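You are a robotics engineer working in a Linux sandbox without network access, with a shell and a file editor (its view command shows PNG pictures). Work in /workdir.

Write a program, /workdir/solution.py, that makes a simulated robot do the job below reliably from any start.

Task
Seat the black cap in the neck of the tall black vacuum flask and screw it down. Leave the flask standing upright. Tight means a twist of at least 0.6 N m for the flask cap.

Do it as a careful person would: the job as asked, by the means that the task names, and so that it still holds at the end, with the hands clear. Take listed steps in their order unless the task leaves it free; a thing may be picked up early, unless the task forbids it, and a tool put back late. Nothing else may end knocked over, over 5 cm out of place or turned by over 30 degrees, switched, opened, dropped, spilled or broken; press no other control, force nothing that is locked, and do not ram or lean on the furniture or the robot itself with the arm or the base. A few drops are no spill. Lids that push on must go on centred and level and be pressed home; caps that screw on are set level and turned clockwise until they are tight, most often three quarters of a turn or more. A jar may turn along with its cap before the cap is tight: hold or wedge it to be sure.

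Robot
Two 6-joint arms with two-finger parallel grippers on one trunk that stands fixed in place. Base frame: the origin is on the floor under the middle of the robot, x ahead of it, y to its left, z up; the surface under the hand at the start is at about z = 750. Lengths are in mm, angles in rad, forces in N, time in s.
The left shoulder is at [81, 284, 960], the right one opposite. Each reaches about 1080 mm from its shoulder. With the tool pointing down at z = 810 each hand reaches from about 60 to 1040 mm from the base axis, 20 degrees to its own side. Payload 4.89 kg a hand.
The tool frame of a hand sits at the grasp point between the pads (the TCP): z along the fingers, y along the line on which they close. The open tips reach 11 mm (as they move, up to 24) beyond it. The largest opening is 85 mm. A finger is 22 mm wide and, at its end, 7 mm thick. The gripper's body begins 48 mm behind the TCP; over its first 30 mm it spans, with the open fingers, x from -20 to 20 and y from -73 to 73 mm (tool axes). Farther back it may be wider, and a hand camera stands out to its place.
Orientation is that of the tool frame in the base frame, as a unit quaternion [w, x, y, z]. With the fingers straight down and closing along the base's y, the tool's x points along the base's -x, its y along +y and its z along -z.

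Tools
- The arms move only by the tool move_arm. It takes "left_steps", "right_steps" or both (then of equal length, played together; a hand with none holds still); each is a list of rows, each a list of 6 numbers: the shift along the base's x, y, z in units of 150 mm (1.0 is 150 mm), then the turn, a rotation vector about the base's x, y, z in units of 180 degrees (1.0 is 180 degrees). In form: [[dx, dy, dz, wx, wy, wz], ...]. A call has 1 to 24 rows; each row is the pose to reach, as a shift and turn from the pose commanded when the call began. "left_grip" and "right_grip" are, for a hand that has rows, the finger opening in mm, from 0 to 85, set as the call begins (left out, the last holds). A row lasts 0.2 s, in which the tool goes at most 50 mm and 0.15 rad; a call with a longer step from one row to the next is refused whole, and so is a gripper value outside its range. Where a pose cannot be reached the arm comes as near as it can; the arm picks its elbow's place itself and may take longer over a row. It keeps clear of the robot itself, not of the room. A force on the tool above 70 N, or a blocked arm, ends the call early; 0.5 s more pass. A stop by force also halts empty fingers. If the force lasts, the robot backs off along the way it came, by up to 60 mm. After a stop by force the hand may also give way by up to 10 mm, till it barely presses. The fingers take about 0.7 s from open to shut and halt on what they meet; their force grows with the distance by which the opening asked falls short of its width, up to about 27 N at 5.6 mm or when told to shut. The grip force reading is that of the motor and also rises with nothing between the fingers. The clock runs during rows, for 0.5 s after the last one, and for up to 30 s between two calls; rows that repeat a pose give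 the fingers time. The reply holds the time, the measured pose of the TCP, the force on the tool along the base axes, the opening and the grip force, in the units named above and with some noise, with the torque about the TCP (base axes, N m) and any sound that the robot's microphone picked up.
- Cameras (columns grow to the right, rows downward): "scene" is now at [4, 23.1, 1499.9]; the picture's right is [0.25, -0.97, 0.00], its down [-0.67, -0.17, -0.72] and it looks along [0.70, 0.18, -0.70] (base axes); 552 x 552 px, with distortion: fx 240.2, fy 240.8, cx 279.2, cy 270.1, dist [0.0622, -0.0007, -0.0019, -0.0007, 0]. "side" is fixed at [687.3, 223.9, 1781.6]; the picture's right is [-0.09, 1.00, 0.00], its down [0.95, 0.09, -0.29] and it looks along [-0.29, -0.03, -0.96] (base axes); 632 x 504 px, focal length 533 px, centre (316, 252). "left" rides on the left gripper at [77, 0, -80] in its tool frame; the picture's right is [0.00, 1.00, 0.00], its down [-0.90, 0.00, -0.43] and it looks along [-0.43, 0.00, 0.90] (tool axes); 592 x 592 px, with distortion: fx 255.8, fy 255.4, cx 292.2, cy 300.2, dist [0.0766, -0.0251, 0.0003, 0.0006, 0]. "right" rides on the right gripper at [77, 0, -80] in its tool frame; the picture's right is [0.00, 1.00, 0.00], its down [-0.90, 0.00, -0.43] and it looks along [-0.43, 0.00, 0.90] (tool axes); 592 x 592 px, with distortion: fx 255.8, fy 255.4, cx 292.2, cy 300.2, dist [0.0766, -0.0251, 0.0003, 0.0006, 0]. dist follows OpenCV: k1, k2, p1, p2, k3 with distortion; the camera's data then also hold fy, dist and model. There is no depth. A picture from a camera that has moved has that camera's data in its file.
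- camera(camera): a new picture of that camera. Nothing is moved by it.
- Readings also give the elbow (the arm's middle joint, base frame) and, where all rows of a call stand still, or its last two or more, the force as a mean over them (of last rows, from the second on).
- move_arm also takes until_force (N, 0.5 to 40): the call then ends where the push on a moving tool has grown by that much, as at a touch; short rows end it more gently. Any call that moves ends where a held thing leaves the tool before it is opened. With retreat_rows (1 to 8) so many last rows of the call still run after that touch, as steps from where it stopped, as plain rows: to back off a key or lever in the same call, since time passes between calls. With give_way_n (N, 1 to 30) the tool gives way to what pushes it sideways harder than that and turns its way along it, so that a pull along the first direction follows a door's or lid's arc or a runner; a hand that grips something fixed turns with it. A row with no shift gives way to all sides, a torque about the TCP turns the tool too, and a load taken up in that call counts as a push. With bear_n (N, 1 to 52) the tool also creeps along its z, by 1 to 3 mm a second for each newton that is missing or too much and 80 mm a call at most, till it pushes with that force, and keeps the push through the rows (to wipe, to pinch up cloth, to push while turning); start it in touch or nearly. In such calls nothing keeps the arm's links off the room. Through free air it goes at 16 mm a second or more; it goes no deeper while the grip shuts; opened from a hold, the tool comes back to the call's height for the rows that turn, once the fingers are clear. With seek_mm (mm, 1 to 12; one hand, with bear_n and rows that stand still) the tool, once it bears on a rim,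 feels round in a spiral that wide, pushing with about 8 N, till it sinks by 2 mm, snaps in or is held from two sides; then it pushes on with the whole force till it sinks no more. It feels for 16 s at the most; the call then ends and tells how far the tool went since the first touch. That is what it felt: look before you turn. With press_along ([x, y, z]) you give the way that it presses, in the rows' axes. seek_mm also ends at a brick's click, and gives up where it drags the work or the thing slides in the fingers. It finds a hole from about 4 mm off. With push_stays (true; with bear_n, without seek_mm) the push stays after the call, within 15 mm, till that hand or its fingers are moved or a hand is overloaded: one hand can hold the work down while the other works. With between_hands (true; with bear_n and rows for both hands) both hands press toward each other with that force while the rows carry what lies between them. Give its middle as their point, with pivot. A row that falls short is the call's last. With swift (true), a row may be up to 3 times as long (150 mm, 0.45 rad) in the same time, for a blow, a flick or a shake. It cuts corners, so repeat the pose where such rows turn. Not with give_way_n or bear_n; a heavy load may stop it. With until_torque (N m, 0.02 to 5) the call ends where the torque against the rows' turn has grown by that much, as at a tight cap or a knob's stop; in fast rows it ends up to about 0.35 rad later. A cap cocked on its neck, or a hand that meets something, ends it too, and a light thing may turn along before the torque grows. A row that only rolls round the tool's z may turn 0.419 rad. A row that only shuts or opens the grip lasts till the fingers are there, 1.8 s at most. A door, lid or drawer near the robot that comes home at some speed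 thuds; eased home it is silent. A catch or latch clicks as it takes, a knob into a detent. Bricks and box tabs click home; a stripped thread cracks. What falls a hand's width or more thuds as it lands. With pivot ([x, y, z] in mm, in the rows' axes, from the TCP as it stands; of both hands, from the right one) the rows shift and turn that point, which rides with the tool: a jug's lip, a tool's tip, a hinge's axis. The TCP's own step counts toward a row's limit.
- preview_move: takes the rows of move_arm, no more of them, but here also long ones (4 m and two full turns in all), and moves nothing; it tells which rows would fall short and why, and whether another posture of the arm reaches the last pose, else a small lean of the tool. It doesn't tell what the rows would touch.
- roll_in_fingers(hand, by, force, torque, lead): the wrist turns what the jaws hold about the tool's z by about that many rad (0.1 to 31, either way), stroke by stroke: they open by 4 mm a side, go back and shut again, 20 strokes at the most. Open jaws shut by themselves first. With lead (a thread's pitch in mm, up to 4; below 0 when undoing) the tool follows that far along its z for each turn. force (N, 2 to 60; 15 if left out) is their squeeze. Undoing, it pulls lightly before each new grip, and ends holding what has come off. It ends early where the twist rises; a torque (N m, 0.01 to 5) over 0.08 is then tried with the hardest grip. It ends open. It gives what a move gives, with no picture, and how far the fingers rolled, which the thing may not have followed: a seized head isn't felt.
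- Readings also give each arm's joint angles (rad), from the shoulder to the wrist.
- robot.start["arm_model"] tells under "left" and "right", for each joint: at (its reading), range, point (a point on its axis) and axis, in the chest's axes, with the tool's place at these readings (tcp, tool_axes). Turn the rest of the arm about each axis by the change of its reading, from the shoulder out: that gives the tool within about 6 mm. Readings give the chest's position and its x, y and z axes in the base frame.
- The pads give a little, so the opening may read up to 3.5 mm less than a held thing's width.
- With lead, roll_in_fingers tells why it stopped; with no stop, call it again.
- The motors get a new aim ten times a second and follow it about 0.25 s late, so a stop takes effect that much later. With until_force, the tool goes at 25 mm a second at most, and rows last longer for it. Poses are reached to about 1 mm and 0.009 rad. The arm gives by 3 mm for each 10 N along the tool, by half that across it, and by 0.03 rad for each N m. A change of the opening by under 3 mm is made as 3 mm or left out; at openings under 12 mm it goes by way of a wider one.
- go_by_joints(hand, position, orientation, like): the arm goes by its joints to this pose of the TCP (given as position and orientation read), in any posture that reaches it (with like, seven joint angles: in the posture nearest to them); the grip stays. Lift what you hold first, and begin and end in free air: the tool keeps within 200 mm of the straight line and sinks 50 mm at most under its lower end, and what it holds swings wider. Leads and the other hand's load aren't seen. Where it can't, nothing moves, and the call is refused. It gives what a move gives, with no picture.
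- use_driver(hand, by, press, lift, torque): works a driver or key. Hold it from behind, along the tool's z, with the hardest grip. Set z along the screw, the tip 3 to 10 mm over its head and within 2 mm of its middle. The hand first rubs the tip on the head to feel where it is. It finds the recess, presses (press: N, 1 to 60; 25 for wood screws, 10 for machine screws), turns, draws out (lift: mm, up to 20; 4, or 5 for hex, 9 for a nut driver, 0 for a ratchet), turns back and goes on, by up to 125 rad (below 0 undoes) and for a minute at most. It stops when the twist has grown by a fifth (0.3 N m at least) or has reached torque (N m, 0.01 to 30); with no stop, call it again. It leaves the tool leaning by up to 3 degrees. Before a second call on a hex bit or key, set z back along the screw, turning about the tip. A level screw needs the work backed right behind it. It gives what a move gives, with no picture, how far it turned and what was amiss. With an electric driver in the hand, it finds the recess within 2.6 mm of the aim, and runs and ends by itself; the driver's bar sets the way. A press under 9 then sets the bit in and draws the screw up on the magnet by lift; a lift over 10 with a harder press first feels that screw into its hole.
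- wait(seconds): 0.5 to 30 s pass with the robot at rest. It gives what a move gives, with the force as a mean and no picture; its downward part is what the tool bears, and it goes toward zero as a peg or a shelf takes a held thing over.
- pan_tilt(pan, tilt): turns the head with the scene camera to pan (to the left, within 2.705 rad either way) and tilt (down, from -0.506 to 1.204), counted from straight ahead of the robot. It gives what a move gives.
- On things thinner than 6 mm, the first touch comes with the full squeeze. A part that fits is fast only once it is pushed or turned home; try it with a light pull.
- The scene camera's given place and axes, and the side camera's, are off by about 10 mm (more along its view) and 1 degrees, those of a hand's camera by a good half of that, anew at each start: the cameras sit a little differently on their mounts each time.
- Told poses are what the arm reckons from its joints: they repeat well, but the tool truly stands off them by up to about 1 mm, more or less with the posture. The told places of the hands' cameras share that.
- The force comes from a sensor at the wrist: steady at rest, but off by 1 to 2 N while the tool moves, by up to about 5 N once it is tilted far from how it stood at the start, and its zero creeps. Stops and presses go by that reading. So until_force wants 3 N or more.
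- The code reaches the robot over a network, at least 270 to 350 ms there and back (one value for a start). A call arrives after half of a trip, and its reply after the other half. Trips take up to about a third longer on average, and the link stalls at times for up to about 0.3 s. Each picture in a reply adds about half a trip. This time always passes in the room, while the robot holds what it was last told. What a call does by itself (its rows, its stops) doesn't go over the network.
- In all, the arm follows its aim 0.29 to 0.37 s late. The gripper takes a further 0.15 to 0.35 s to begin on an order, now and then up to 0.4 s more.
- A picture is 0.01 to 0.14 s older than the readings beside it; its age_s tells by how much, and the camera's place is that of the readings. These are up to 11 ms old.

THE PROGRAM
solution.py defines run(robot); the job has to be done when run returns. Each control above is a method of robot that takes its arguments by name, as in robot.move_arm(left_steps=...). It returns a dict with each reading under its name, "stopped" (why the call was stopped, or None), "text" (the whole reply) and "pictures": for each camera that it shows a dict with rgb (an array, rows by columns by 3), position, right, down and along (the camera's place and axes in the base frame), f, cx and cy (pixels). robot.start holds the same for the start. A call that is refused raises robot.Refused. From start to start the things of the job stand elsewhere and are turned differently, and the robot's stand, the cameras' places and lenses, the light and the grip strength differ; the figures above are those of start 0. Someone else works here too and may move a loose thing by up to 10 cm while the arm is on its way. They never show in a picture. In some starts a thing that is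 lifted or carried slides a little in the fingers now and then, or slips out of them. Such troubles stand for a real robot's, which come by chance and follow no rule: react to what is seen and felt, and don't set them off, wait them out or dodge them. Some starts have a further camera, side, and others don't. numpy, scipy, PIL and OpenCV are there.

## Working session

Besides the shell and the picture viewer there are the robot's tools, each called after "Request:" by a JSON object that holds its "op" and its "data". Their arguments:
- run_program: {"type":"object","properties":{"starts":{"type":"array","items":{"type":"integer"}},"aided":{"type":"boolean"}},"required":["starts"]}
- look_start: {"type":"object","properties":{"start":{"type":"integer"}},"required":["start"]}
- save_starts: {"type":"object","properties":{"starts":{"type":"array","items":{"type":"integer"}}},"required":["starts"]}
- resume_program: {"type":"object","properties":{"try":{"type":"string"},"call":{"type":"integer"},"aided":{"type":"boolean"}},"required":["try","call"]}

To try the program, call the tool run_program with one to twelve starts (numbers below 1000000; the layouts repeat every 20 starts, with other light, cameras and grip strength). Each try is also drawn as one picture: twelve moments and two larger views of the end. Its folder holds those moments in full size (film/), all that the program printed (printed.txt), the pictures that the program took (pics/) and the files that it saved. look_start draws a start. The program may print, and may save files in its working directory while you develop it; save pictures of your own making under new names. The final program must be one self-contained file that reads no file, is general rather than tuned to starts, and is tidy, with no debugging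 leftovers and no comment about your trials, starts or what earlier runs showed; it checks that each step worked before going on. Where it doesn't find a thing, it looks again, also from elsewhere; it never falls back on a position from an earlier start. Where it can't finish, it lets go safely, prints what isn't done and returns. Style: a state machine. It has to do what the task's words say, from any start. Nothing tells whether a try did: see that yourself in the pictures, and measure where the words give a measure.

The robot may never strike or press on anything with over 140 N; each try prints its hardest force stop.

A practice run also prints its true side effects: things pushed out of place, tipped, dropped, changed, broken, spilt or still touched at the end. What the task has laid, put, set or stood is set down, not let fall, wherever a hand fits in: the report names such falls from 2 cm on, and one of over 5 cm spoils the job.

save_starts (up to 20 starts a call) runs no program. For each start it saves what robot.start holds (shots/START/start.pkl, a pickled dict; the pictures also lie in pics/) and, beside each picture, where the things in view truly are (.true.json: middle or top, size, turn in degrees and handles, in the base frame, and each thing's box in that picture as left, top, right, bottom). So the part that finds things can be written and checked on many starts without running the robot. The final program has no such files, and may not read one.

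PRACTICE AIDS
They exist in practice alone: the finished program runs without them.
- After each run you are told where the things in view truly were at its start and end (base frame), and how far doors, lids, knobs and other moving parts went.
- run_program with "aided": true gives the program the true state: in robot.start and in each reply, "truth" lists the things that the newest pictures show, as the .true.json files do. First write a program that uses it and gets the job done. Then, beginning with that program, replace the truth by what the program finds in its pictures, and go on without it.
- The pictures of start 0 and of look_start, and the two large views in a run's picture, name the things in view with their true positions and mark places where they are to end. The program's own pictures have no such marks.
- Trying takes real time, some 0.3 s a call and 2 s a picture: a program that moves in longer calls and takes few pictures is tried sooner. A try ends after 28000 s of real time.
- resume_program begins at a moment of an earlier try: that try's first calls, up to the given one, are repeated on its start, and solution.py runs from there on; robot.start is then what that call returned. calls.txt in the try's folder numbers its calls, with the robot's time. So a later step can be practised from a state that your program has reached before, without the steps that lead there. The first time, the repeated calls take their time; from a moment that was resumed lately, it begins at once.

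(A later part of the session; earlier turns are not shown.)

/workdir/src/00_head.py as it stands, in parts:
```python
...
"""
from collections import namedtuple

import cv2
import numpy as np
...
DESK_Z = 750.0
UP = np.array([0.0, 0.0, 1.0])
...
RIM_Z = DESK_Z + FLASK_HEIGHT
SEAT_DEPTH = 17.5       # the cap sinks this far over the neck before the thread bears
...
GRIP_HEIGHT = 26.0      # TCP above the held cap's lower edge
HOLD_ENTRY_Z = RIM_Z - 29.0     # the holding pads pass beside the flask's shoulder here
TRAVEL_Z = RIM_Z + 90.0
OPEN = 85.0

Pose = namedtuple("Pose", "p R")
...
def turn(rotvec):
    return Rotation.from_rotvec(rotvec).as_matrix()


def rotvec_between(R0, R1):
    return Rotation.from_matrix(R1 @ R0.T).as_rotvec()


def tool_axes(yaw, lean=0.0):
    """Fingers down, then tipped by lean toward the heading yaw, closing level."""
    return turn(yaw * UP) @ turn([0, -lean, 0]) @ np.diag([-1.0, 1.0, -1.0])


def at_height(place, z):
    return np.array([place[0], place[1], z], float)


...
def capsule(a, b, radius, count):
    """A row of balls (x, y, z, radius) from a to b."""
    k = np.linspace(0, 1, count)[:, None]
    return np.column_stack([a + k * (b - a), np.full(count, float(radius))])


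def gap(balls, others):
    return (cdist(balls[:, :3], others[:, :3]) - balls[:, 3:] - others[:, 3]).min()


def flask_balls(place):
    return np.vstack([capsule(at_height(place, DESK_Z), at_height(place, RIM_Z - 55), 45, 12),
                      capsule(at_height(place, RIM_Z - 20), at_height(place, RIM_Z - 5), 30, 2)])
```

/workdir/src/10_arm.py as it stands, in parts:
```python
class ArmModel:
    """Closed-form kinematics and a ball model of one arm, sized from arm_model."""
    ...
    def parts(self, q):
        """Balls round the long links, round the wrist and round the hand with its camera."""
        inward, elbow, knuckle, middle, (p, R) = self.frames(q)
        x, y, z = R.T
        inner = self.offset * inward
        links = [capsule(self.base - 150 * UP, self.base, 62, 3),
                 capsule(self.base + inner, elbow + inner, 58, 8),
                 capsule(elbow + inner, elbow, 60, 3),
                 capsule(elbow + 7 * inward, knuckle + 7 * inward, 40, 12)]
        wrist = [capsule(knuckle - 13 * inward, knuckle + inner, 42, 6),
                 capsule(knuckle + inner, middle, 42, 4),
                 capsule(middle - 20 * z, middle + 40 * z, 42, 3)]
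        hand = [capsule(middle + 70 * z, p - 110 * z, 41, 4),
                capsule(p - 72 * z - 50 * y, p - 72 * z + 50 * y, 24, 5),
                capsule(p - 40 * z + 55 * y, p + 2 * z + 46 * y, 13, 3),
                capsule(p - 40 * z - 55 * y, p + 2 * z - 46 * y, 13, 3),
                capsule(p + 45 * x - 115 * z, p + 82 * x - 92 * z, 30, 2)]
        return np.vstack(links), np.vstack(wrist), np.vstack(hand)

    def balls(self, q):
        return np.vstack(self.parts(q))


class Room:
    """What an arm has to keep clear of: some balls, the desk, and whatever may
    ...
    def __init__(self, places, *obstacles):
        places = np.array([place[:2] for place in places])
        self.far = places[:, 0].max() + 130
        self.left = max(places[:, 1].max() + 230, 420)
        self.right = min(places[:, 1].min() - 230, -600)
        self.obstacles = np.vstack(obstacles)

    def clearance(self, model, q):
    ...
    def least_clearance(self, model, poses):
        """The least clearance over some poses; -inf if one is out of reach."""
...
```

View /workdir/pics/m.png

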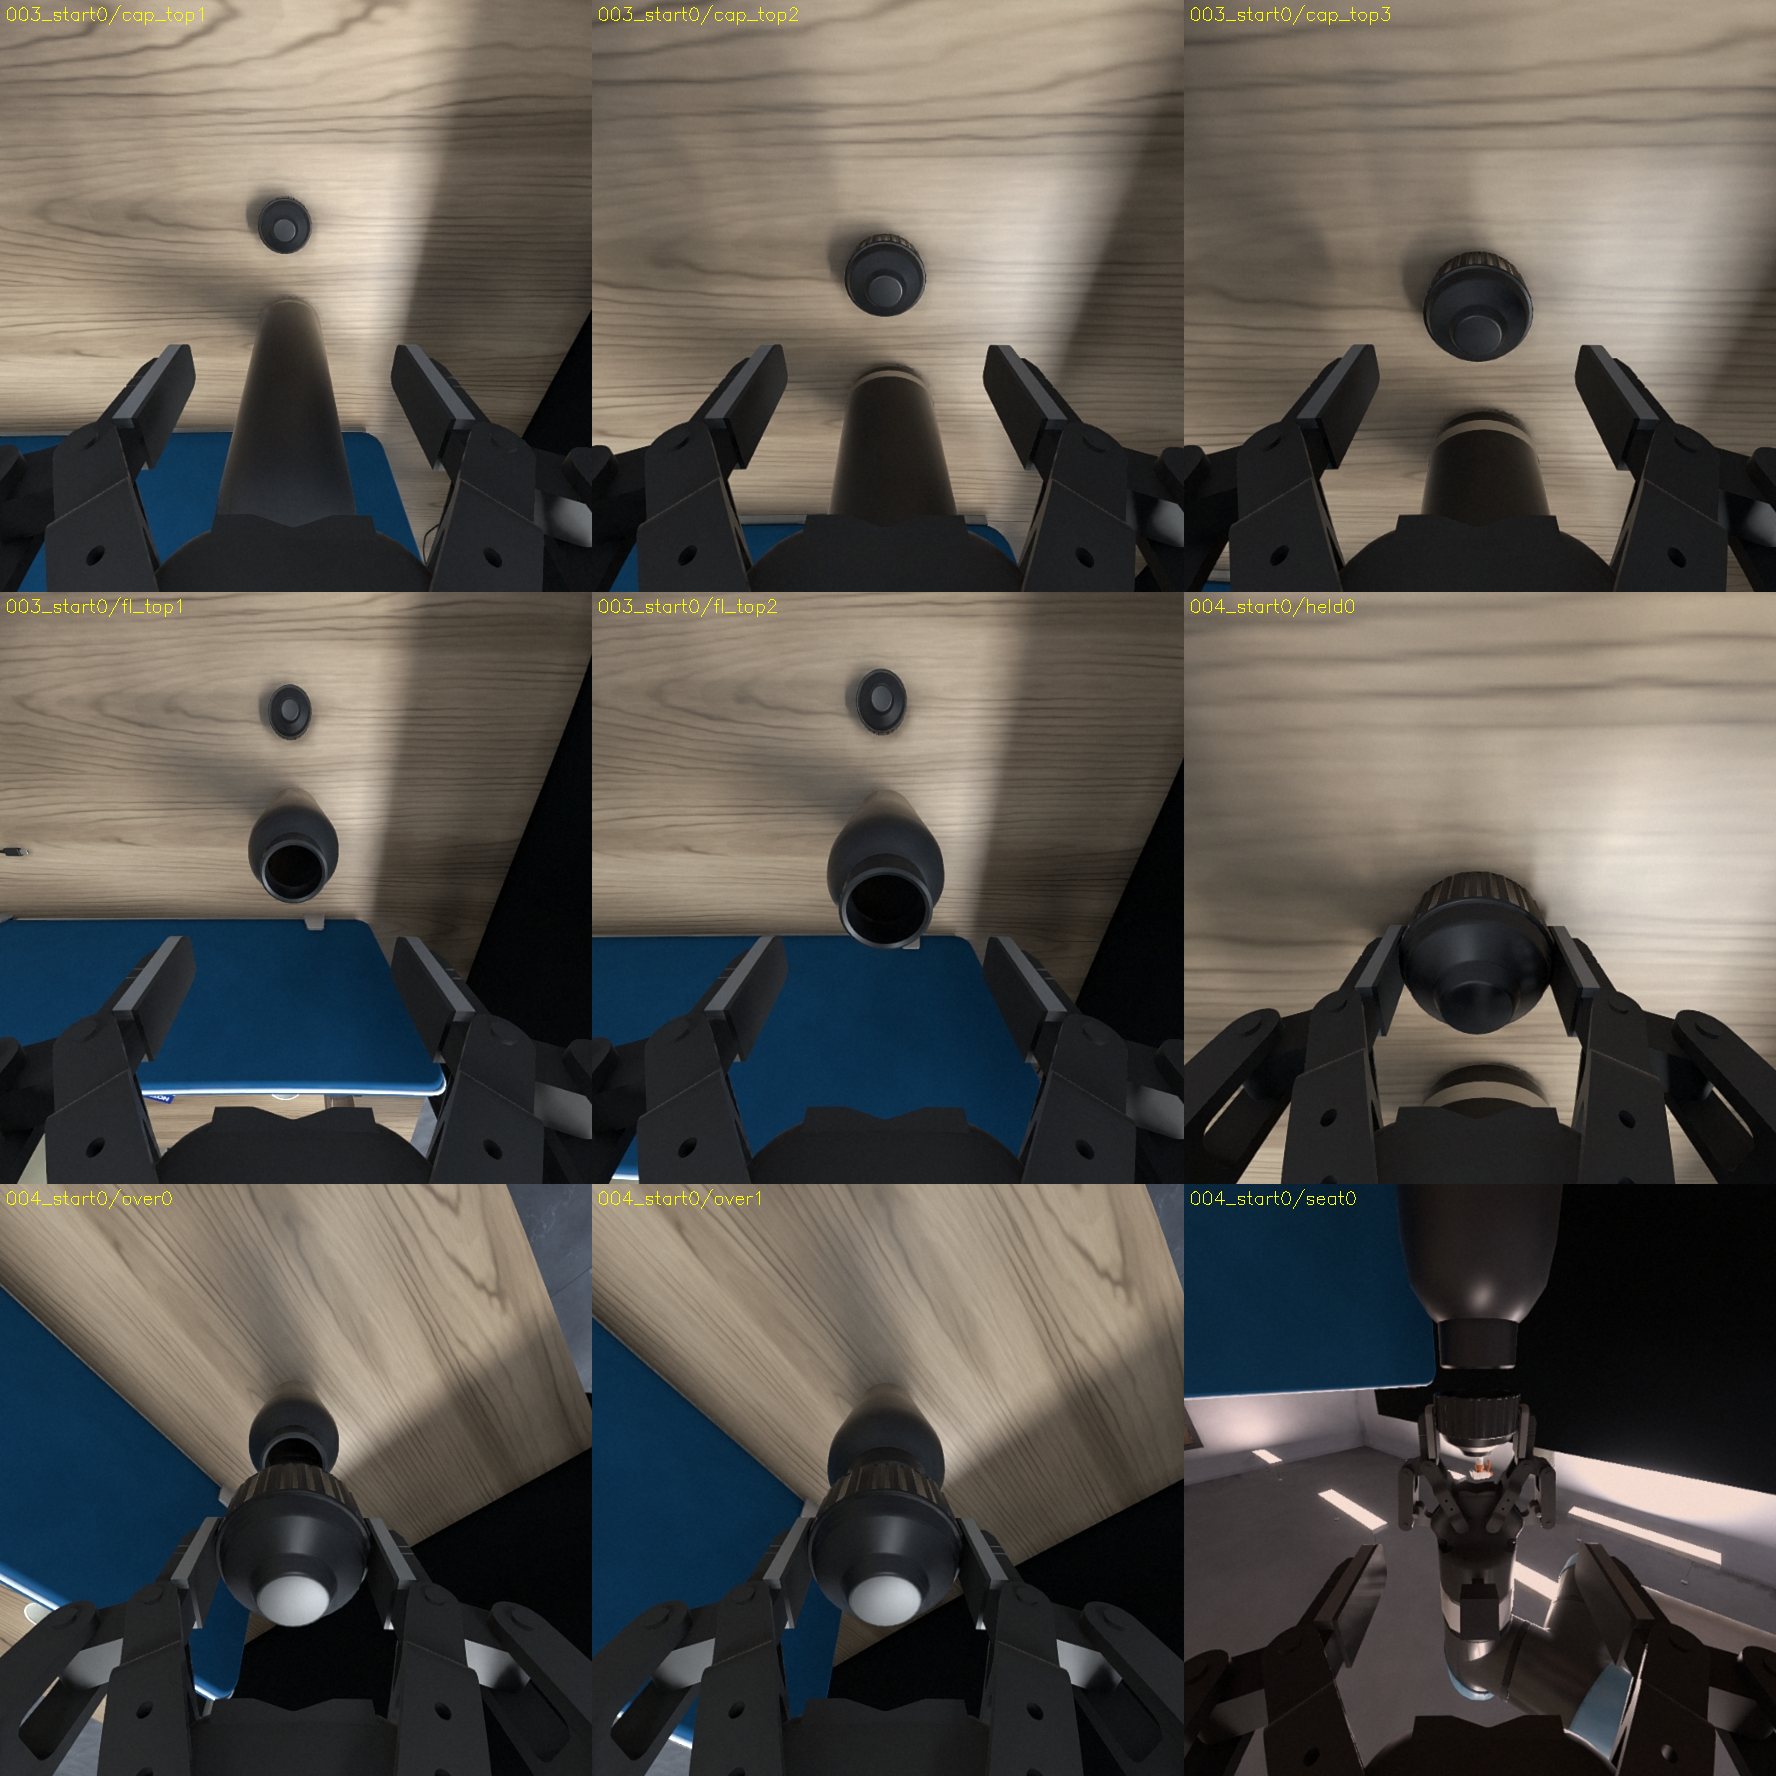

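```bash
cd /workdir; python3 - <<'E'
import pickle,numpy as np,json
np.set_printoptions(precision=3,suppress=True,linewidth=200)
from scipy.spatial.transform import Rotation as Rot
d=pickle.load(open('shots/0/start.pkl','rb'))
print(json.dumps(d['arm_model']['left']))
for s in range(20):
    d=pickle.load(open(f'shots/{s}/start.pkl','rb'))
    T=json.load(open(f'shots/{s}/pics/000_scene.true.json'))['things']
    f=[t for t in T if t['name']=='vacuum flask']
    q=d['left_orientation'];R=Rot.from_quat([*q[1:],q[0]]).as_matrix();c=d['pictures']['left']
    print(s,f and (f[0]['size'],f[0]['foot_top_z']),R.T@(c['position']-np.array(d['left_position'])),R.T@c['along'],c['f'],c['cx'],c['cy'],c['rgb'].shape,d['pictures']['scene']['rgb'].shape)
E
grep -n "" runs/009_start0/printed.txt | head -60
```

```text
{"at": [-0.15272, -0.22916, 0.0, 1.41511, 1.1856, 1.57062, -0.14992], "range": [[-2.96706, 2.96706], [-1.65806, 1.95477], [0.0, 0.0], [0.03491, 2.86234], [-1.15192, 4.76475], [-2.96706, 2.96706], [-3.05433, 3.05433]], "point": [[60.0, 420.0, 0.0], [81.0, 283.6, 0.0], [81.0, 283.6, 0.0], [-34.4, 398.4, 413.9], [324.7, 453.6, 561.1], [344.0, 328.1, 561.1], [442.9, 343.3, 461.1]], "axis": [[0.0, 0.0, -1.0], [-0.1521, 0.9884, 0.0], [0.0, 0.0, 0.0], [-0.1521, 0.9884, 0.0], [0.1521, -0.9884, 0.0], [0.9884, 0.1521, -0.0002], [0.0002, 0.0002, 1.0]], "slides": [false, false, false, false, false, false, false], "tcp": [442.8, 343.3, 319.0], "tool_axes": [[-1.0, -0.0028, 0.0002], [-0.0028, 1.0, -0.0002], [-0.0002, -0.0002, -1.0]]}
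0 ([88.0, 88.0, 295.0], [750.0, 1045.0]) [ 75.799   0.503 -79.6  ] [-0.431 -0.001  0.902] 255.8 292.2 300.2 (592, 592, 3) (552, 552, 3)
1 ([88.0, 88.0, 295.0], [750.0, 1045.0]) [ 77.599  -0.514 -79.599] [-0.431  0.001  0.902] 255.8 292.2 300.2 (592, 592, 3) (552, 552, 3)
2 ([88.0, 88.0, 295.0], [750.0, 1045.0]) [ 75.822  -0.465 -79.595] [-0.43   0.002  0.903] 255.8 292.2 300.2 (592, 592, 3) (552, 552, 3)
3 ([88.0, 88.0, 295.0], [750.0, 1045.0]) [ 77.302  -0.945 -79.4  ] [-0.432 -0.001  0.902] 255.8 292.2 300.2 (592, 592, 3) (552, 552, 3)
4 ([88.0, 88.0, 295.0], [750.0, 1045.0]) [ 75.8   0.1 -79.3] [-0.431 -0.     0.902] 255.8 292.2 300.2 (592, 592, 3) (552, 552, 3)
5 ([88.0, 88.0, 295.0], [750.0, 1045.0]) [ 77.501   0.545 -79.3  ] [-0.431  0.     0.903] 255.8 292.2 300.2 (592, 592, 3) (552, 552, 3)
6 ([88.0, 88.0, 295.0], [750.0, 1045.0]) [ 76.7   1.1 -79.4] [-0.431  0.001  0.902] 255.8 292.2 300.2 (592, 592, 3) (552, 552, 3)
7 ([88.0, 88.0, 295.0], [750.0, 1045.0]) [ 76.6  -1.3 -79.2] [-0.429  0.001  0.903] 255.8 292.2 300.2 (592, 592, 3) (552, 552, 3)
8 ([88.0, 88.0, 295.0], [750.0, 1045.0]) [ 77.7  -0.2 -79.3] [-0.431  0.001  0.902] 255.8 292.2 300.2 (592, 592, 3) (552, 552, 3)
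9 ([88.0, 88.0, 295.0], [750.0, 1045.0]) [ 78.159   0.6   -79.244] [-0.432 -0.001  0.902] 255.8 292.2 300.2 (592, 592, 3) (552, 552, 3)
10 ([88.0, 88.0, 295.0], [750.0, 1045.0]) [ 77.6   0.4 -79.6] [-0.432 -0.001  0.902] 255.8 292.2 300.2 (592, 592, 3) (552, 552, 3)
11 ([88.0, 88.0, 295.0], [750.0, 1045.0]) [ 75.804   0.855 -79.298] [-0.429  0.     0.903] 255.8 292.2 300.2 (592, 592, 3) (552, 552, 3)
12 ([88.0, 88.0, 295.0], [750.0, 1045.0]) [ 77.7  -1.1 -79.6] [-0.431  0.001  0.902] 255.8 292.2 300.2 (592, 592, 3) (552, 552, 3)
13 ([88.0, 88.0, 295.0], [750.0, 1045.0]) [ 77.959  -0.1   -79.244] [-0.431  0.002  0.902] 255.8 292.2 300.2 (592, 592, 3) (552, 552, 3)
14 ([88.0, 88.0, 295.0], [750.0, 1045.0]) [ 78.058   1.2   -79.044] [-0.43  -0.     0.903] 255.8 292.2 300.2 (592, 592, 3) (552, 552, 3)
15 ([88.0, 88.0, 295.0], [750.0, 1045.0]) [ 76.8    -0.959 -79.698] [-0.43   0.002  0.903] 255.8 292.2 300.2 (592, 592, 3) (552, 552, 3)
16 ([88.0, 88.0, 295.0], [750.0, 1045.0]) [ 76.5  -0.3 -79.4] [-0.43   0.002  0.903] 255.8 292.2 300.2 (592, 592, 3) (552, 552, 3)
17 ([88.0, 88.0, 295.0], [750.0, 1045.0]) [ 75.7    -0.051 -79.5  ] [-0.431  0.     0.902] 255.8 292.2 300.2 (592, 592, 3) (552, 552, 3)
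18 ([88.0, 88.0, 295.0], [750.0, 1045.0]) [ 77.741  -0.7   -79.456] [-0.429  0.001  0.903] 255.8 292.2 300.2 (592, 592, 3) (552, 552, 3)
19 ([88.0, 88.0, 295.0], [750.0, 1045.0]) [ 76.3   0.9 -79.5] [-0.43  -0.001  0.903] 255.8 292.2 300.2 (592, 592, 3) (552, 552, 3)
1:      truth OFFSET 5
2:-- go left t 40.0 stopped None []
3:    left [697.2, 175.4, 1080.3] [-0.001, -0.421, 0.907, -0.001] F [-0.8, -0.6, -0.8] T [0.07, -0.12, -0.01] w 62.0 gf 27.0 q [0.168, 0.431, 0.0, 1.199, 1.632, 1.566, 1.037]
4:-- go left t 43.2 stopped stopped in row 12 (left hand): the force on the tool changed by as much as was asked; the commanded pose now lies on the row's line, as far along as the tool got []
5:    left [697.2, 175.3, 1072.4] [-0.001, -0.421, 0.907, 0.0] F [-0.2, -0.1, 0.4] T [-0.01, -0.03, 0.0] w 62.0 gf 26.7 q [0.169, 0.435, 0.0, 1.216, 1.649, 1.571, 1.038]
6:      truth ([692.0, 175.0, 897.0], 32.0, 0) ([697.0, 174.0, 1067.0], 140.0, 0) -252.0
7:-- go left t 44.9 stopped None []
8:    left [697.2, 175.2, 1072.3] [0.0, -0.421, 0.907, 0.0] F [-0.6, 0.0, 8.3] T [0.05, 0.06, 0.0] w 62.0 gf 27.1 q [0.169, 0.435, 0.0, 1.216, 1.649, 1.571, 1.038]
9:      truth ([692.0, 175.0, 897.0], 32.0, 0) ([697.0, 174.0, 1067.0], 140.0, 0) -252.0
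10:-- go left t 46.2 stopped None []
11:    left [697.2, 175.2, 1076.1] [-0.001, -0.421, 0.907, -0.001] F [-0.5, 0.0, -0.7] T [0.02, -0.07, 0.01] w 62.0 gf 26.5 q [0.169, 0.433, 0.0, 1.208, 1.641, 1.569, 1.038]
12:      truth ([692.0, 175.0, 897.0], 32.0, 0) ([697.0, 174.0, 1071.0], 140.0, 0) -252.0
13:      truth OFFSET 4
14:-- go left t 47.8 stopped None []
15:    left [696.4, 175.2, 1075.9] [-0.001, -0.421, 0.907, -0.001] F [-0.4, -0.1, -0.6] T [0.03, -0.05, 0.0] w 62.0 gf 26.3 q [0.169, 0.431, 0.0, 1.211, 1.642, 1.569, 1.038]
16:-- go left t 50.2 stopped stopped in row 8 (left hand): the force on the tool changed by as much as was asked; the commanded pose now lies on the row's line, as far along as the tool got []
17:    left [696.1, 174.9, 1072.3] [0.0, -0.421, 0.907, 0.0] F [-0.2, 0.0, 0.2] T [0.02, -0.01, -0.01] w 62.0 gf 26.5 q [0.169, 0.433, 0.0, 1.22, 1.651, 1.571, 1.038]
18:      truth ([692.0, 175.0, 897.0], 32.0, 0) ([696.0, 174.0, 1067.0], 140.0, 0) -252.0
19:-- go left t 51.9 stopped None []
20:    left [696.1, 174.9, 1072.2] [0.0, -0.421, 0.907, 0.0] F [-0.3, 0.1, 8.1] T [0.06, 0.11, -0.01] w 62.0 gf 26.5 q [0.169, 0.433, 0.0, 1.218, 1.651, 1.571, 1.038]
21:      truth ([692.0, 175.0, 897.0], 32.0, 0) ([696.0, 174.0, 1067.0], 140.0, 0) -252.0
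22:-- go left t 53.2 stopped None []
23:    left [696.2, 174.9, 1076.4] [-0.001, -0.421, 0.907, -0.001] F [-0.4, -0.4, -1.0] T [0.06, -0.06, -0.02] w 62.0 gf 26.3 q [0.169, 0.431, 0.0, 1.211, 1.642, 1.569, 1.038]
24:      truth ([692.0, 175.0, 897.0], 32.0, 0) ([696.0, 174.0, 1071.0], 140.0, 0) -252.0
25:      truth OFFSET 3
26:-- go left t 54.8 stopped None []
27:    left [695.0, 175.7, 1076.2] [-0.001, -0.421, 0.907, -0.001] F [-0.2, -0.4, -0.9] T [0.06, -0.05, -0.02] w 62.0 gf 26.8 q [0.169, 0.428, 0.0, 1.216, 1.644, 1.569, 1.038]
28:-- go left t 57.1 stopped stopped in row 8 (left hand): the force on the tool changed by as much as was asked; the commanded pose now lies on the row's line, as far along as the tool got []
29:    left [695.4, 175.8, 1072.0] [0.0, -0.421, 0.907, 0.0] F [-0.2, 0.0, 0.6] T [0.03, -0.02, -0.01] w 62.0 gf 27.0 q [0.169, 0.429, 0.0, 1.223, 1.653, 1.571, 1.038]
30:      truth ([692.0, 175.0, 897.0], 32.0, 0) ([695.0, 175.0, 1067.0], 140.0, 0) -252.0
31:-- go left t 58.9 stopped None []
32:    left [695.3, 175.7, 1072.0] [0.0, -0.421, 0.907, 0.0] F [-0.4, 0.0, 8.2] T [0.08, 0.07, -0.01] w 62.0 gf 26.6 q [0.169, 0.429, 0.0, 1.223, 1.653, 1.571, 1.038]
33:      truth ([692.0, 175.0, 897.0], 32.0, 0) ([695.0, 175.0, 1067.0], 140.0, 0) -252.0
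34:-- go left t 60.2 stopped None []
35:    left [694.8, 175.5, 1076.0] [-0.001, -0.421, 0.907, -0.001] F [-0.3, -0.1, -0.8] T [0.0, -0.07, -0.04] w 62.0 gf 26.7 q [0.169, 0.428, 0.0, 1.216, 1.642, 1.569, 1.038]
36:      truth ([692.0, 175.0, 897.0], 32.0, 0) ([695.0, 175.0, 1071.0], 140.0, 0) -252.0
37:      truth OFFSET 2.5
38:-- go left t 61.8 stopped None []
39:    left [694.3, 174.5, 1076.2] [-0.001, -0.421, 0.907, -0.001] F [-0.1, -0.2, -0.9] T [0.02, 0.0, -0.01] w 62.0 gf 26.8 q [0.171, 0.426, 0.0, 1.216, 1.644, 1.569, 1.04]
40:-- go left t 64.2 stopped stopped in row 8 (left hand): the force on the tool changed by as much as was asked; the commanded pose now lies on the row's line, as far along as the tool got []
41:    left [694.3, 174.4, 1072.3] [0.0, -0.421, 0.907, 0.0] F [-0.3, 0.0, 0.5] T [0.01, -0.06, -0.01] w 62.0 gf 27.0 q [0.171, 0.428, 0.0, 1.225, 1.653, 1.571, 1.04]
42:      truth ([692.0, 175.0, 897.0], 32.0, 0) ([695.0, 174.0, 1067.0], 140.0, 0) -252.0
43:-- go left t 65.9 stopped None []
44:    left [694.3, 174.4, 1072.3] [0.0, -0.421, 0.907, 0.001] F [-0.2, -0.2, 8.5] T [0.12, 0.1, 0.0] w 62.0 gf 26.7 q [0.171, 0.429, 0.0, 1.223, 1.651, 1.571, 1.04]
45:      truth ([692.0, 175.0, 897.0], 32.0, 0) ([695.0, 174.0, 1067.0], 140.0, 0) -252.0
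46:-- go left t 67.2 stopped None []
47:    left [694.3, 174.1, 1076.3] [-0.001, -0.421, 0.907, -0.001] F [-0.2, -0.2, -0.8] T [0.03, -0.05, -0.03] w 62.0 gf 26.6 q [0.171, 0.428, 0.0, 1.216, 1.644, 1.569, 1.04]
48:      truth ([692.0, 175.0, 897.0], 32.0, 0) ([694.0, 173.0, 1071.0], 140.0, 0) -252.0
49:      truth OFFSET 2
50:-- go left t 68.8 stopped None []
51:    left [694.1, 175.2, 1076.1] [-0.001, -0.421, 0.907, -0.001] F [-0.4, 0.0, -0.7] T [-0.01, -0.08, -0.01] w 62.0 gf 26.0 q [0.169, 0.426, 0.0, 1.22, 1.644, 1.569, 1.038]
52:-- go left t 71.1 stopped stopped in row 7 (left hand): the force on the tool changed by as much as was asked; the commanded pose now lies on the row's line, as far along as the tool got []
53:    left [693.7, 175.1, 1072.1] [0.0, -0.421, 0.907, 0.0] F [-0.1, -0.2, 0.7] T [0.05, -0.02, 0.01] w 62.0 gf 26.2 q [0.169, 0.426, 0.0, 1.229, 1.655, 1.571, 1.038]
54:      truth ([692.0, 175.0, 897.0], 32.0, 0) ([694.0, 174.0, 1067.0], 140.0, 0) -252.0
55:-- go left t 72.8 stopped None []
56:    left [693.7, 175.0, 1072.1] [-0.001, -0.421, 0.907, 0.0] F [-0.1, -0.1, 6.4] T [0.08, 0.1, 0.01] w 62.0 gf 27.0 q [0.171, 0.428, 0.0, 1.227, 1.651, 1.571, 1.038]
57:      truth ([692.0, 175.0, 897.0], 32.0, 0) ([694.0, 174.0, 1067.0], 140.0, 0) -252.0
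58:-- go left t 74.2 stopped None []
59:    left [693.6, 175.1, 1076.6] [-0.001, -0.421, 0.907, -0.001] F [-0.2, 0.1, -0.8] T [-0.03, -0.03, -0.02] w 62.0 gf 26.7 q [0.169, 0.424, 0.0, 1.22, 1.644, 1.569, 1.038]
60:      truth ([692.0, 175.0, 897.0], 32.0, 0) ([694.0, 174.0, 1072.0], 140.0, 0) -252.0
```

```bash
cd /workdir; cat > src/20_plan.py <<'E'


# ---------------------------------------------------------------- planning

Job = namedtuple("Job", "turner holder lean")
Stance = namedtuple("Stance", "heading first_yaw last_yaw")


def bearing(model, place):
    """The heading of a tool that points down at a place, its wrist roll centred."""
    return -model.side * model.joints(Pose(at_height(place, RIM_Z), tool_axes(0)), False)[0]


def grasp_pose(cap, yaw, lean, rise=0.0):
    return Pose(at_height(cap, DESK_Z + GRIP_HEIGHT + rise), tool_axes(yaw, lean))


def neck_pose(flask, yaw, lean, rise=0.0):
    """The pose that holds the cap's lower edge so far above the flask's rim."""
    return Pose(at_height(flask, RIM_Z + GRIP_HEIGHT + rise), tool_axes(yaw, lean))


def hold_pose(flask, heading, back=0.0, z=HOLD_ENTRY_Z):
    R = tool_axes(heading, np.pi / 2)
    return Pose(at_height(flask, z) - back * R[:, 2], R)


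def view_pose(target, R, seen_at):
    """The pose with axes R that has the target at a given place in the tool frame."""
    return Pose(target - R @ np.array(seen_at, float), R)


def plan_grasp(model, cap, flask, lean):
    """The yaw from which the cap is taken, with its clearance."""
    room, ahead = Room([cap, flask], flask_balls(flask)), bearing(model, cap)
    options = []
    for swing in np.radians(np.arange(-150, 151, 10)):
        rises = (0, 60, 130, 200, 260, TRAVEL_Z - DESK_Z - GRIP_HEIGHT)
        free = room.least_clearance(model, [grasp_pose(cap, ahead + swing, lean, r) for r in rises])
        options.append((min(free, 45) - 3 * abs(swing), free, ahead + swing))
    _, free, yaw = max(options)
    return yaw, free


def plan_stance(turner, holder, flask, lean, known):
    """Where the holder stands and through which yaws the turner can work, or None."""
    room = Room(known + [flask], flask_balls(flask)[:-4])
    yaws = bearing(turner, flask) + np.radians(np.arange(120, -121, -10))
    turning = {}
    for k, yaw in enumerate(yaws):
        poses = [neck_pose(flask, yaw, lean, rise) for rise in (-SEAT_DEPTH - 5, 45)]
        if room.least_clearance(turner, poses) > 15:
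            turning[k] = turner.balls(turner.joints(poses[0]), fingers=False)
    best, best_score = None, -np.inf
    ahead = bearing(holder, flask)
    for heading in ahead + np.radians(np.arange(-110, 111, 10)):
        poses = [hold_pose(flask, heading, back) for back in (STANDBY, STANDBY / 2, 0)]
        poses.append(hold_pose(flask, heading, z=HOLD_ENTRY_Z - 25))
        free = Room(known + [flask]).least_clearance(holder, poses)
        if free < 15:
            continue
        joints = [holder.joints(pose) for pose in poses]
        holding = np.vstack([holder.balls(q, fingers=False) for q in joints])
        arc = longest_run([k for k, balls in turning.items() if gap(balls, holding) > 25])
        if len(arc) < 5 or gap(np.vstack(holder.parts(joints[2])[:2]), flask_balls(flask)) < 25:
            continue
        score = min(free, 50) + 4 * min(len(arc), 19) + 20 * np.sin(joints[2][4])
        if score > best_score:
            best, best_score = Stance(heading, yaws[arc[0]], yaws[arc[-1]]), score
    return best


def longest_run(numbers):
    runs = np.split(np.array(numbers, int), np.flatnonzero(np.diff(numbers) > 1) + 1)
    return max(runs, key=len)


def plan_views(model, mouth, known):
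    """Poses round the flask's mouth whose pictures fix how the hand camera sits."""
    room, ahead = Room(known + [mouth], flask_balls(mouth)), bearing(model, mouth)
    wishes = [(0, (70, 0, 170)), (0, (60, 70, 120)), (0, (60, -70, 120)), (1.2, MOUTH_VIEW),
              (-1.2, MOUTH_VIEW), (0, (120, 0, 90)), (0, (-10, 0, 80)), (0, MOUTH_VIEW)]
    views = []
    for swing, seen_at in wishes:
        for lean, share in product(np.radians([0, 12, 24, 36]), (1.0, 0.7)):
            R = tool_axes(ahead, lean) @ turn(-swing * share * UP)
            pose = view_pose(mouth, R, seen_at)
            if pose.p[2] > RIM_Z + 45 and room.least_clearance(model, [pose]) > 20:
                views.append(pose)
                break
    return views


def joint_path(model, waypoints):
    """Joint angles along straight legs in joint space, close enough together for rows."""
    path = []
    for a, b in zip(waypoints, waypoints[1:]):
        probes = [model.pose(a + (b - a) * k / 8) for k in range(9)]
        stride = max(max(norm(n.p - m.p) / 42, norm(rotvec_between(m.R, n.R)) / 0.125)
                     for m, n in zip(probes, probes[1:]))
        count = int(np.ceil(max(8 * stride, abs(b - a).max() / 0.2, 1)))
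        path += [a + (b - a) * k / count for k in range(1, count + 1)]
    return path


def plan_route(model, start, goal, room):
    """A clear path between two postures, by way of a third if need be; or None."""
    need = min(30, room.clearance(model, start) - 2, room.clearance(model, goal) - 2)
    scatter = np.random.default_rng(0).normal(size=(400, 6)) * np.linspace(0.05, 0.9, 400)[:, None]
    detours = np.clip((start + goal) / 2 + scatter, model.low, model.high)
    for waypoints in [[start, goal]] + [[start, via, goal] for via in detours]:
        if room.clearance(model, waypoints[1]) >= need:
            path = joint_path(model, waypoints)
            if all(room.clearance(model, q) >= need for q in path):
                return path
    return None


def plan_parking(model, start, room, sweep):
    """A path to the nearest posture that is clear of the other arm's sweep, or None."""
    spots = product(range(300, 560, 60), range(120, 480, 70), (1200, 1280, 1360, 1440, 1520))
    postures = [model.joints(Pose(np.array([x, model.side * y, z], float), tool_axes(0)))
                for x, y, z in spots]
    for q in sorted((q for q in postures if q is not None), key=lambda q: norm(q - start)):
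        if gap(model.balls(q), sweep) > 70 and room.clearance(model, q) > 40:
            path = plan_route(model, start, q, room)
            if path:
                return path
    return None


def plan_job(hands, cap, flask):
    """Which hand turns the cap, and by how much it has to lean to reach the flask."""
    for lean, least in product(np.radians([0, 14, 26]), [12]):
        options = []
        for turner, holder in (hands, hands[::-1]):
            _, free = plan_grasp(turner.model, cap, flask, lean)
            stance = free > least and plan_stance(turner.model, holder.model, flask, lean, [cap])
            if stance:
                reach = max(norm(place[:2] - turner.model.base[:2]) for place in (cap, flask))
                arc = min(stance.first_yaw - stance.last_yaw, 2.0)
                options.append((min(free, 35) + 30 * arc - 0.1 * reach, Job(turner, holder, lean)))
        if options:
            return max(options, key=lambda option: option[0])[1]
    return None
E
python3 - <<'E'
import re
s=open('/workdir/src/00_head.py').read()
s=s.replace("from collections import namedtuple\n","from collections import namedtuple\nfrom itertools import product\n")
s=s.replace("OPEN = 85.0\n","STANDBY = 120.0         # the holding hand waits this far from the flask's axis\nMOUTH_VIEW = (50, 0, 75)        # in the tool frame: seen from near, past the held cap\nOPEN = 85.0\n")
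open('/workdir/src/00_head.py','w').write(s)
s=open('/workdir/src/10_arm.py').read()
s=s.replace('''                capsule(p - 40 * z + 55 * y, p + 2 * z + 46 * y, 13, 3),
                capsule(p - 40 * z - 55 * y, p + 2 * z - 46 * y, 13, 3),
                capsule(p + 45 * x - 115 * z, p + 82 * x - 92 * z, 30, 2)]''','''                capsule(p + 45 * x - 115 * z, p + 82 * x - 92 * z, 30, 2),
                capsule(p - 40 * z + 55 * y, p + 2 * z + 46 * y, 13, 3),
                capsule(p - 40 * z - 55 * y, p + 2 * z - 46 * y, 13, 3)]''')
s=s.replace('''    def balls(self, q):
        return np.vstack(self.parts(q))''','''    def balls(self, q, fingers=True):
        return np.vstack(self.parts(q))[:None if fingers else -6]''')
s=s.replace("self.obstacles = np.vstack(obstacles)","self.obstacles = np.vstack([[0, 0, 0, 0], *obstacles])")
open('/workdir/src/10_arm.py','w').write(s)
E
cat > dev/lay.py <<'E'
import numpy as np
FL=np.array([(692,175),(439,17),(691,-197),(472,-5),(448,-127),(743,-252),(425,-176),(609,55),(704,-134),(525,-8),(609,4),(399,-130),(791,100),(781,-88),(685,-319),(521,-95),(778,-189),(856,-104),(589,-13),(553,-147)],float)
CP=np.array([(550,170),(540,160),(600,125),(595,115),(610,175),(655,115),(610,125),(605,165),(460,175),(645,125),(605,115),(550,115),(600,170),(540,110),(645,115),(690,20),(595,110),(605,125),(645,175),(655,125)],float)
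E
cat > dev/tplan.py <<'E'
import sys,pickle,time
sys.path.insert(0,'/workdir/dev')
from lay import *
exec(''.join(open(f'/workdir/src/{n}.py').read() for n in ('00_head','10_arm','20_plan')))
np.set_printoptions(precision=2,suppress=True,linewidth=200)
class H: pass
def trial(s,cap,fl,verbose=True):
    d=pickle.load(open(f'/workdir/shots/{s}/start.pkl','rb'))
    hands=[]
    for n in('left','right'):
        h=H();h.name=n;h.model=ArmModel(n,d['arm_model'][n],np.array(d['chest position']));h.q=np.delete(d[n+'_joint angles'],2);hands.append(h)
    t=time.time()
    job=plan_job(hands,cap,fl)
    if not job: print(s,cap,fl,'NO JOB');return
    T,Hd=job.turner,job.holder
    yaw,free=plan_grasp(T.model,cap,fl,job.lean)
    st=plan_stance(T.model,Hd.model,fl,job.lean,[cap])
    views=plan_views(T.model,at_height(fl,RIM_Z),[cap])
    notes=[]
    def travel(h,o,pose,then=(),fixed=False):
        goal=h.model.joints(pose)
        if goal is None: notes.append('UNREACH');return
        obs=[flask_balls(fl)]
        if fixed: path=plan_route(h.model,h.q,goal,Room([cap,fl],*obs,o.model.balls(o.q)))
        else:
            path=plan_route(h.model,h.q,goal,Room([cap,fl],*obs))
            if path:
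                sweep=np.vstack([h.model.balls(q) for q in [h.q]+path+[h.model.joints(p,False) for p in then]])
                if gap(o.model.balls(o.q),sweep)<35:
                    pk=plan_parking(o.model,o.q,Room([cap,fl],*obs,h.model.balls(h.q)),sweep)
                    if pk is None: notes.append('NOPARK')
                    else: o.q=pk[-1];notes.append('park%s'%o.model.pose(o.q).p.round())
        if path is None: notes.append('NOROUTE')
        elif len(path)!=len(joint_path(h.model,[h.q,goal])): notes.append(f'via{len(path)}')
        h.q=goal
    for v in views: travel(T,Hd,v,views)
    travel(T,Hd,grasp_pose(cap,yaw,job.lean,TRAVEL_Z-776),[grasp_pose(cap,yaw,job.lean,r) for r in (0,100,200,300)])
    v=view_pose(at_height(fl,RIM_Z),tool_axes(st.first_yaw,job.lean),MOUTH_VIEW)
    travel(T,Hd,v,[neck_pose(fl,st.first_yaw,job.lean,-20)])
    T.q=T.model.joints(neck_pose(fl,st.first_yaw,job.lean,-17))
    notes.append('|')
    travel(Hd,T,hold_pose(fl,st.heading,STANDBY),fixed=True)
    print(s,cap.round(),fl.round(),T.name,'lean %.0f'%np.degrees(job.lean),'grasp %.0f free %.0f'%(np.degrees(yaw),free),'stance',np.degrees(st).round(),'views',len(views),*notes,'%.1fs'%(time.time()-t))
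if __name__=='__main__':
  if len(sys.argv)==1:
    for s in range(20): trial(s,CP[s],FL[s])
  else:
    rng=np.random.default_rng(int(sys.argv[1]))
    for s in list(range(20))*2:
        a=rng.uniform(0,7);dv=100*np.array([np.cos(a),np.sin(a)])
        c,f=(CP[s]+dv,FL[s]) if rng.random()<0.4 else (CP[s],FL[s]+dv)
        if norm(c-f)>85: trial(s,c,f)
E
python3 dev/tplan.py
```

```text
0 [550. 170.] [692. 175.] left lean 0 grasp -13 free 18 stance [  34.  110. -130.] views 8 | via19 1.2s
1 [540. 160.] [439.  17.] left lean 0 grasp -14 free 22 stance [  16.   87. -153.] views 8 park[ 300. -190. 1280.] | via33 1.8s
2 [600. 125.] [ 691. -197.] right lean 0 grasp 35 free 74 stance [ -36.  128. -112.] views 8 | via20 1.1s
3 [595. 115.] [472.  -5.] left lean 14 grasp 13 free 22 stance [  22.   87. -153.] views 8 park[ 300. -190. 1280.] | via27 1.6s
4 [610. 175.] [ 448. -127.] right lean 14 grasp -32 free 17 stance [-43. 141. -99.] views 8 park[ 300.  190. 1280.] | via26 2.1s
5 [655. 115.] [ 743. -252.] right lean 0 grasp 32 free 74 stance [ -36.  123. -117.] views 8 park[ 420.  120. 1200.] | 1.0s
6 [610. 125.] [ 425. -176.] right lean 0 grasp 35 free 32 stance [ -47.  136. -104.] views 8 | via26 1.7s
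7 [605. 165.] [609.  55.] left lean 0 grasp -52 free 16 stance [  30.   98. -142.] views 8 park[ 300. -120. 1280.] via16 via5 via6 | via23 2.2s
8 [460. 175.] [ 704. -134.] right lean 0 grasp 45 free 74 stance [ -32.  133. -107.] views 8 park[ 300.  260. 1360.] | via23 1.3s
9 [645. 125.] [525.  -8.] left lean 14 grasp 85 free 24 stance [  19.   90. -150.] views 8 park[ 420. -260. 1280.] | via26 2.1s
10 [605. 115.] [609.   4.] left lean 14 grasp -37 free 14 stance [  27.   94. -146.] views 8 via11 | via26 1.6s
11 [550. 115.] [ 399. -130.] right lean 0 grasp 37 free 18 stance [-46. 143. -97.] views 8 park[ 360.  190. 1280.] | via27 2.2s
12 [600. 170.] [791. 100.] left lean 14 grasp 18 free 20 stance [27. 76. 26.] views 8 via10 | 1.9s
13 [540. 110.] [781. -88.] right lean 0 grasp 37 free 74 stance [ -26.  135. -105.] views 8 park[ 360.  190. 1280.] | via21 1.1s
14 [645. 115.] [ 685. -319.] right lean 0 grasp 33 free 74 stance [ -42.  117. -123.] views 8 | 1.1s
15 [690.  20.] [521. -95.] left lean 0 grasp -22 free 31 stance [   1.   83. -157.] views 8 park[ 300. -190. 1280.] | via26 1.4s
16 [595. 110.] [ 778. -189.] right lean 0 grasp 34 free 74 stance [ -32.  128. -112.] views 8 park[ 360.  120. 1280.] | 1.1s
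17 [605. 125.] [ 856. -104.] right lean 14 grasp 35 free 65 stance [-25.  73. -27.] views 8 UNREACH | via19 1.3s
18 [645. 175.] [589. -13.] left lean 26 grasp 39 free 23 stance [  56.   22. -148.] views 8 via11 | via29 2.3s
19 [655. 125.] [ 553. -147.] left lean 14 grasp 75 free 24 stance [  -5.   81. -159.] views 8 park[ 360. -330. 1200.] | via18 1.8s
```

```bash
cd /workdir; cat > dev/t2.py <<'E'
from tplan import *
def detail(room,model,q):
    links, wrist, hand = model.parts(q)
    balls = np.vstack([links[3:], wrist, hand])
    x, y, z, r = balls.T
    behind = np.maximum(room.far - x, z - (DESK_Z + 330)) - r
    beside = np.maximum.reduce([np.minimum(room.left - y, y - room.right), z - (DESK_Z + 490), 250 - x]) - r
    g=(cdist(balls[:,:3],room.obstacles[:,:3])-balls[:,3:]-room.obstacles[:,3]).min(1)
    return 'behind %.0f beside %.0f %s itself %.0f %.0f obst %.0f %d/%d %s'%(behind.min(),beside.min(),balls[beside.argmin()].round(),gap(hand,links)+15,gap(wrist,links[:11])+15,g.min(),g.argmin(),len(balls),balls[g.argmin()].round())
for s in (0,3,4,7,9,10,12,18,19):
    d=pickle.load(open(f'/workdir/shots/{s}/start.pkl','rb'))
    for n in ('left','right'):
        m=ArmModel(n,d['arm_model'][n],np.array(d['chest position']))
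        yaw,free=plan_grasp(m,CP[s],FL[s],0)
        room=Room([CP[s],FL[s]],flask_balls(FL[s]))
        print(s,n,np.degrees(yaw).round(),free)
        for r in (0,130,359):
            q=m.joints(grasp_pose(CP[s],yaw,0,r))
            if q is not None: print('    ',r,detail(room,m,q))
E
cd dev; python3 t2.py
```

```text
0 left -13.0 17.80894386850929
     0 behind 230 beside 21 [ 296.  359. 1277.   40.] itself 110 269 obst 55 35/53 [550. 170. 978.  42.]
     130 behind 230 beside 18 [ 281.  362. 1290.   40.] itself 110 285 obst 58 39/53 [ 550.  170. 1016.   41.]
     359 behind 230 beside 90 [ 100.  411. 1383.   60.] itself 110 307 obst 123 49/53 [ 560.  215. 1133.   13.]
0 right 40.0 49.01090543142719
     0 behind 211 beside 188 [518. 208. 848.  24.] itself 110 307 obst 49 40/53 [582. 132. 848.  24.]
     130 behind 211 beside 188 [518. 208. 978.  24.] itself 110 307 obst 49 40/53 [582. 132. 978.  24.]
     359 behind 216 beside 188 [ 518.  208. 1207.   24.] itself 110 307 obst 108 52/53 [ 580.  135. 1133.   13.]
3 left -17.0 10.659537912632231
     0 behind 88 beside 11 [ 289.  349. 1311.   60.] itself 110 297 obst 62 40/53 [580.  67. 848.  24.]
     130 behind 88 beside 34 [ 275.  347. 1314.   40.] itself 110 303 obst 62 40/53 [580.  67. 978.  24.]
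     359 behind 101 beside 71 [ 144.  324. 1371.   60.] itself 110 307 obst 120 52/53 [ 581.   71. 1133.   13.]
3 right 35.0 -12.084694717094393
     0 behind 77 beside 232 [ -16. -310.  960.   58.] itself 110 307 obst -12 27/53 [ 530.   34. 1018.   42.]
     130 behind 77 beside 232 [ -16. -310.  960.   58.] itself 110 307 obst 17 46/53 [528.  68. 998.  30.]
     359 behind 86 beside 232 [ -16. -310.  960.   58.] itself 110 307 obst 148 46/53 [ 528.   68. 1227.   30.]
4 left -11.0 14.622820535044866
     0 behind 88 beside 16 [ 288.  375. 1316.   60.] itself 110 291 obst 226 40/53 [600. 126. 848.  24.]
     130 behind 88 beside 19 [ 299.  366. 1299.   40.] itself 110 300 obst 226 40/53 [600. 126. 978.  24.]
     359 behind 103 beside 74 [ 140.  336. 1374.   60.] itself 110 307 obst 270 52/53 [ 601.  130. 1133.   13.]
4 right 188.0 -inf
     0 behind 19 beside 171 [603. 225. 848.  24.] itself 110 307 obst 11 16/53 [ 459. -103. 1117.   40.]
     130 behind 19 beside 171 [603. 225. 978.  24.] itself 110 307 obst 86 17/53 [ 472.  -92. 1191.   40.]
7 left -52.0 15.894868283782898
     0 behind 70 beside 16 [ 286.  371. 1316.   60.] itself 110 291 obst 22 40/53 [565. 134. 848.  24.]
     130 behind 70 beside 19 [ 298.  361. 1299.   40.] itself 110 300 obst 22 40/53 [565. 134. 978.  24.]
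     359 behind 81 beside 74 [ 138.  334. 1374.   60.] itself 110 307 obst 87 52/53 [ 569.  137. 1133.   13.]
7 right 37.0 -40.9303457891263
     0 behind 80 beside 191 [575. 205. 848.  24.] itself 110 307 obst -41 25/53 [ 579.   34. 1018.   42.]
     130 behind 80 beside 191 [575. 205. 978.  24.] itself 110 307 obst 7 40/53 [635. 125. 978.  24.]
     359 behind 88 beside 191 [ 575.  205. 1207.   24.] itself 110 307 obst 78 52/53 [ 633.  128. 1133.   13.]
9 left -15.0 7.759096554292569
     0 behind 88 beside 8 [ 314.  352. 1294.   60.] itself 110 305 obst 68 40/53 [632.  77. 848.  24.]
     130 behind 88 beside 34 [ 309.  346. 1302.   40.] itself 110 307 obst 68 40/53 [632.  77. 978.  24.]
     359 behind 103 beside 58 [ 187.  317. 1358.   60.] itself 110 307 obst 125 52/53 [ 633.   81. 1133.   13.]
9 right 33.0 -7.297262411467372
     0 behind 79 beside 229 [618. 167. 848.  24.] itself 110 307 obst -7 26/53 [ 594.   21. 1018.   42.]
     130 behind 79 beside 229 [618. 167. 978.  24.] itself 110 307 obst 27 46/53 [576.  80. 998.  30.]
     359 behind 87 beside 229 [ 618.  167. 1207.   24.] itself 110 307 obst 153 46/53 [ 576.   80. 1227.   30.]
10 left -47.0 11.04734965902179
     0 behind 74 beside 11 [ 295.  349. 1307.   60.] itself 110 299 obst 18 40/53 [569.  81. 848.  24.]
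     130 behind 74 beside 35 [ 282.  345. 1312.   40.] itself 110 305 obst 18 40/53 [569.  81. 978.  24.]
     359 behind 82 beside 68 [ 153.  322. 1368.   60.] itself 110 307 obst 85 52/53 [ 571.   84. 1133.   13.]
10 right 34.0 -37.26902567014373
     0 behind 82 beside 232 [ -16. -310.  960.   58.] itself 110 307 obst -37 25/53 [ 572.  -14. 1018.   42.]
     130 behind 82 beside 232 [ -16. -310.  960.   58.] itself 110 307 obst 5 40/53 [633.  74. 978.  24.]
     359 behind 90 beside 232 [ -16. -310.  960.   58.] itself 110 307 obst 77 52/53 [ 631.   77. 1133.   13.]
12 left -12.0 16.41417575124177
     0 behind 279 beside 18 [ 304.  362. 1291.   40.] itself 110 289 obst 117 35/53 [600. 170. 978.  42.]
     130 behind 279 beside 21 [ 293.  364. 1301.   40.] itself 110 299 obst 119 39/53 [ 600.  170. 1016.   41.]
     359 behind 279 beside 76 [ 132.  336. 1376.   60.] itself 110 307 obst 179 52/53 [ 591.  125. 1133.   13.]
12 right 38.0 73.99999999999977
     0 behind 266 beside 187 [569. 209. 848.  24.] itself 110 307 obst 95 40/53 [631. 131. 848.  24.]
     130 behind 266 beside 187 [569. 209. 978.  24.] itself 110 307 obst 94 40/53 [631. 131. 978.  24.]
     359 behind 266 beside 187 [ 569.  209. 1207.   24.] itself 110 307 obst 147 52/53 [ 628.  134. 1133.   13.]
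18 left -11.0 3.1761273343868197
     0 behind 88 beside 3 [ 307.  374. 1303.   60.] itself 110 301 obst 78 40/53 [636. 126. 848.  24.]
     130 behind 88 beside 17 [ 327.  363. 1291.   40.] itself 110 307 obst 78 40/53 [636. 126. 978.  24.]
     359 behind 103 beside 65 [ 174.  331. 1365.   60.] itself 110 307 obst 134 52/53 [ 637.  130. 1133.   13.]
18 right 186.0 -inf
     0 behind 18 beside 171 [640. 225. 848.  24.] itself 110 307 obst -56 20/53 [ 587.  -25. 1047.   40.]
     130 behind 18 beside 171 [640. 225. 978.  24.] itself 110 307 obst 47 21/53 [ 611.   -7. 1154.   40.]
19 left -15.0 8.194661739392359
     0 behind 88 beside 8 [ 319.  352. 1290.   60.] itself 110 307 obst 172 40/53 [642.  77. 848.  24.]
     130 behind 88 beside 33 [ 258.  368. 1333.   60.] itself 110 307 obst 172 40/53 [642.  77. 978.  24.]
     359 behind 103 beside 54 [ 197.  315. 1354.   60.] itself 110 307 obst 219 52/53 [ 643.   81. 1133.   13.]
19 right 183.0 -inf
     0 behind 18 beside 221 [652. 175. 848.  24.] itself 110 307 obst -5 18/53 [ 534. -104. 1085.   40.]
     130 behind 18 beside 221 [652. 175. 978.  24.] itself 110 307 obst 75 19/53 [ 553.  -92. 1174.   40.]
```

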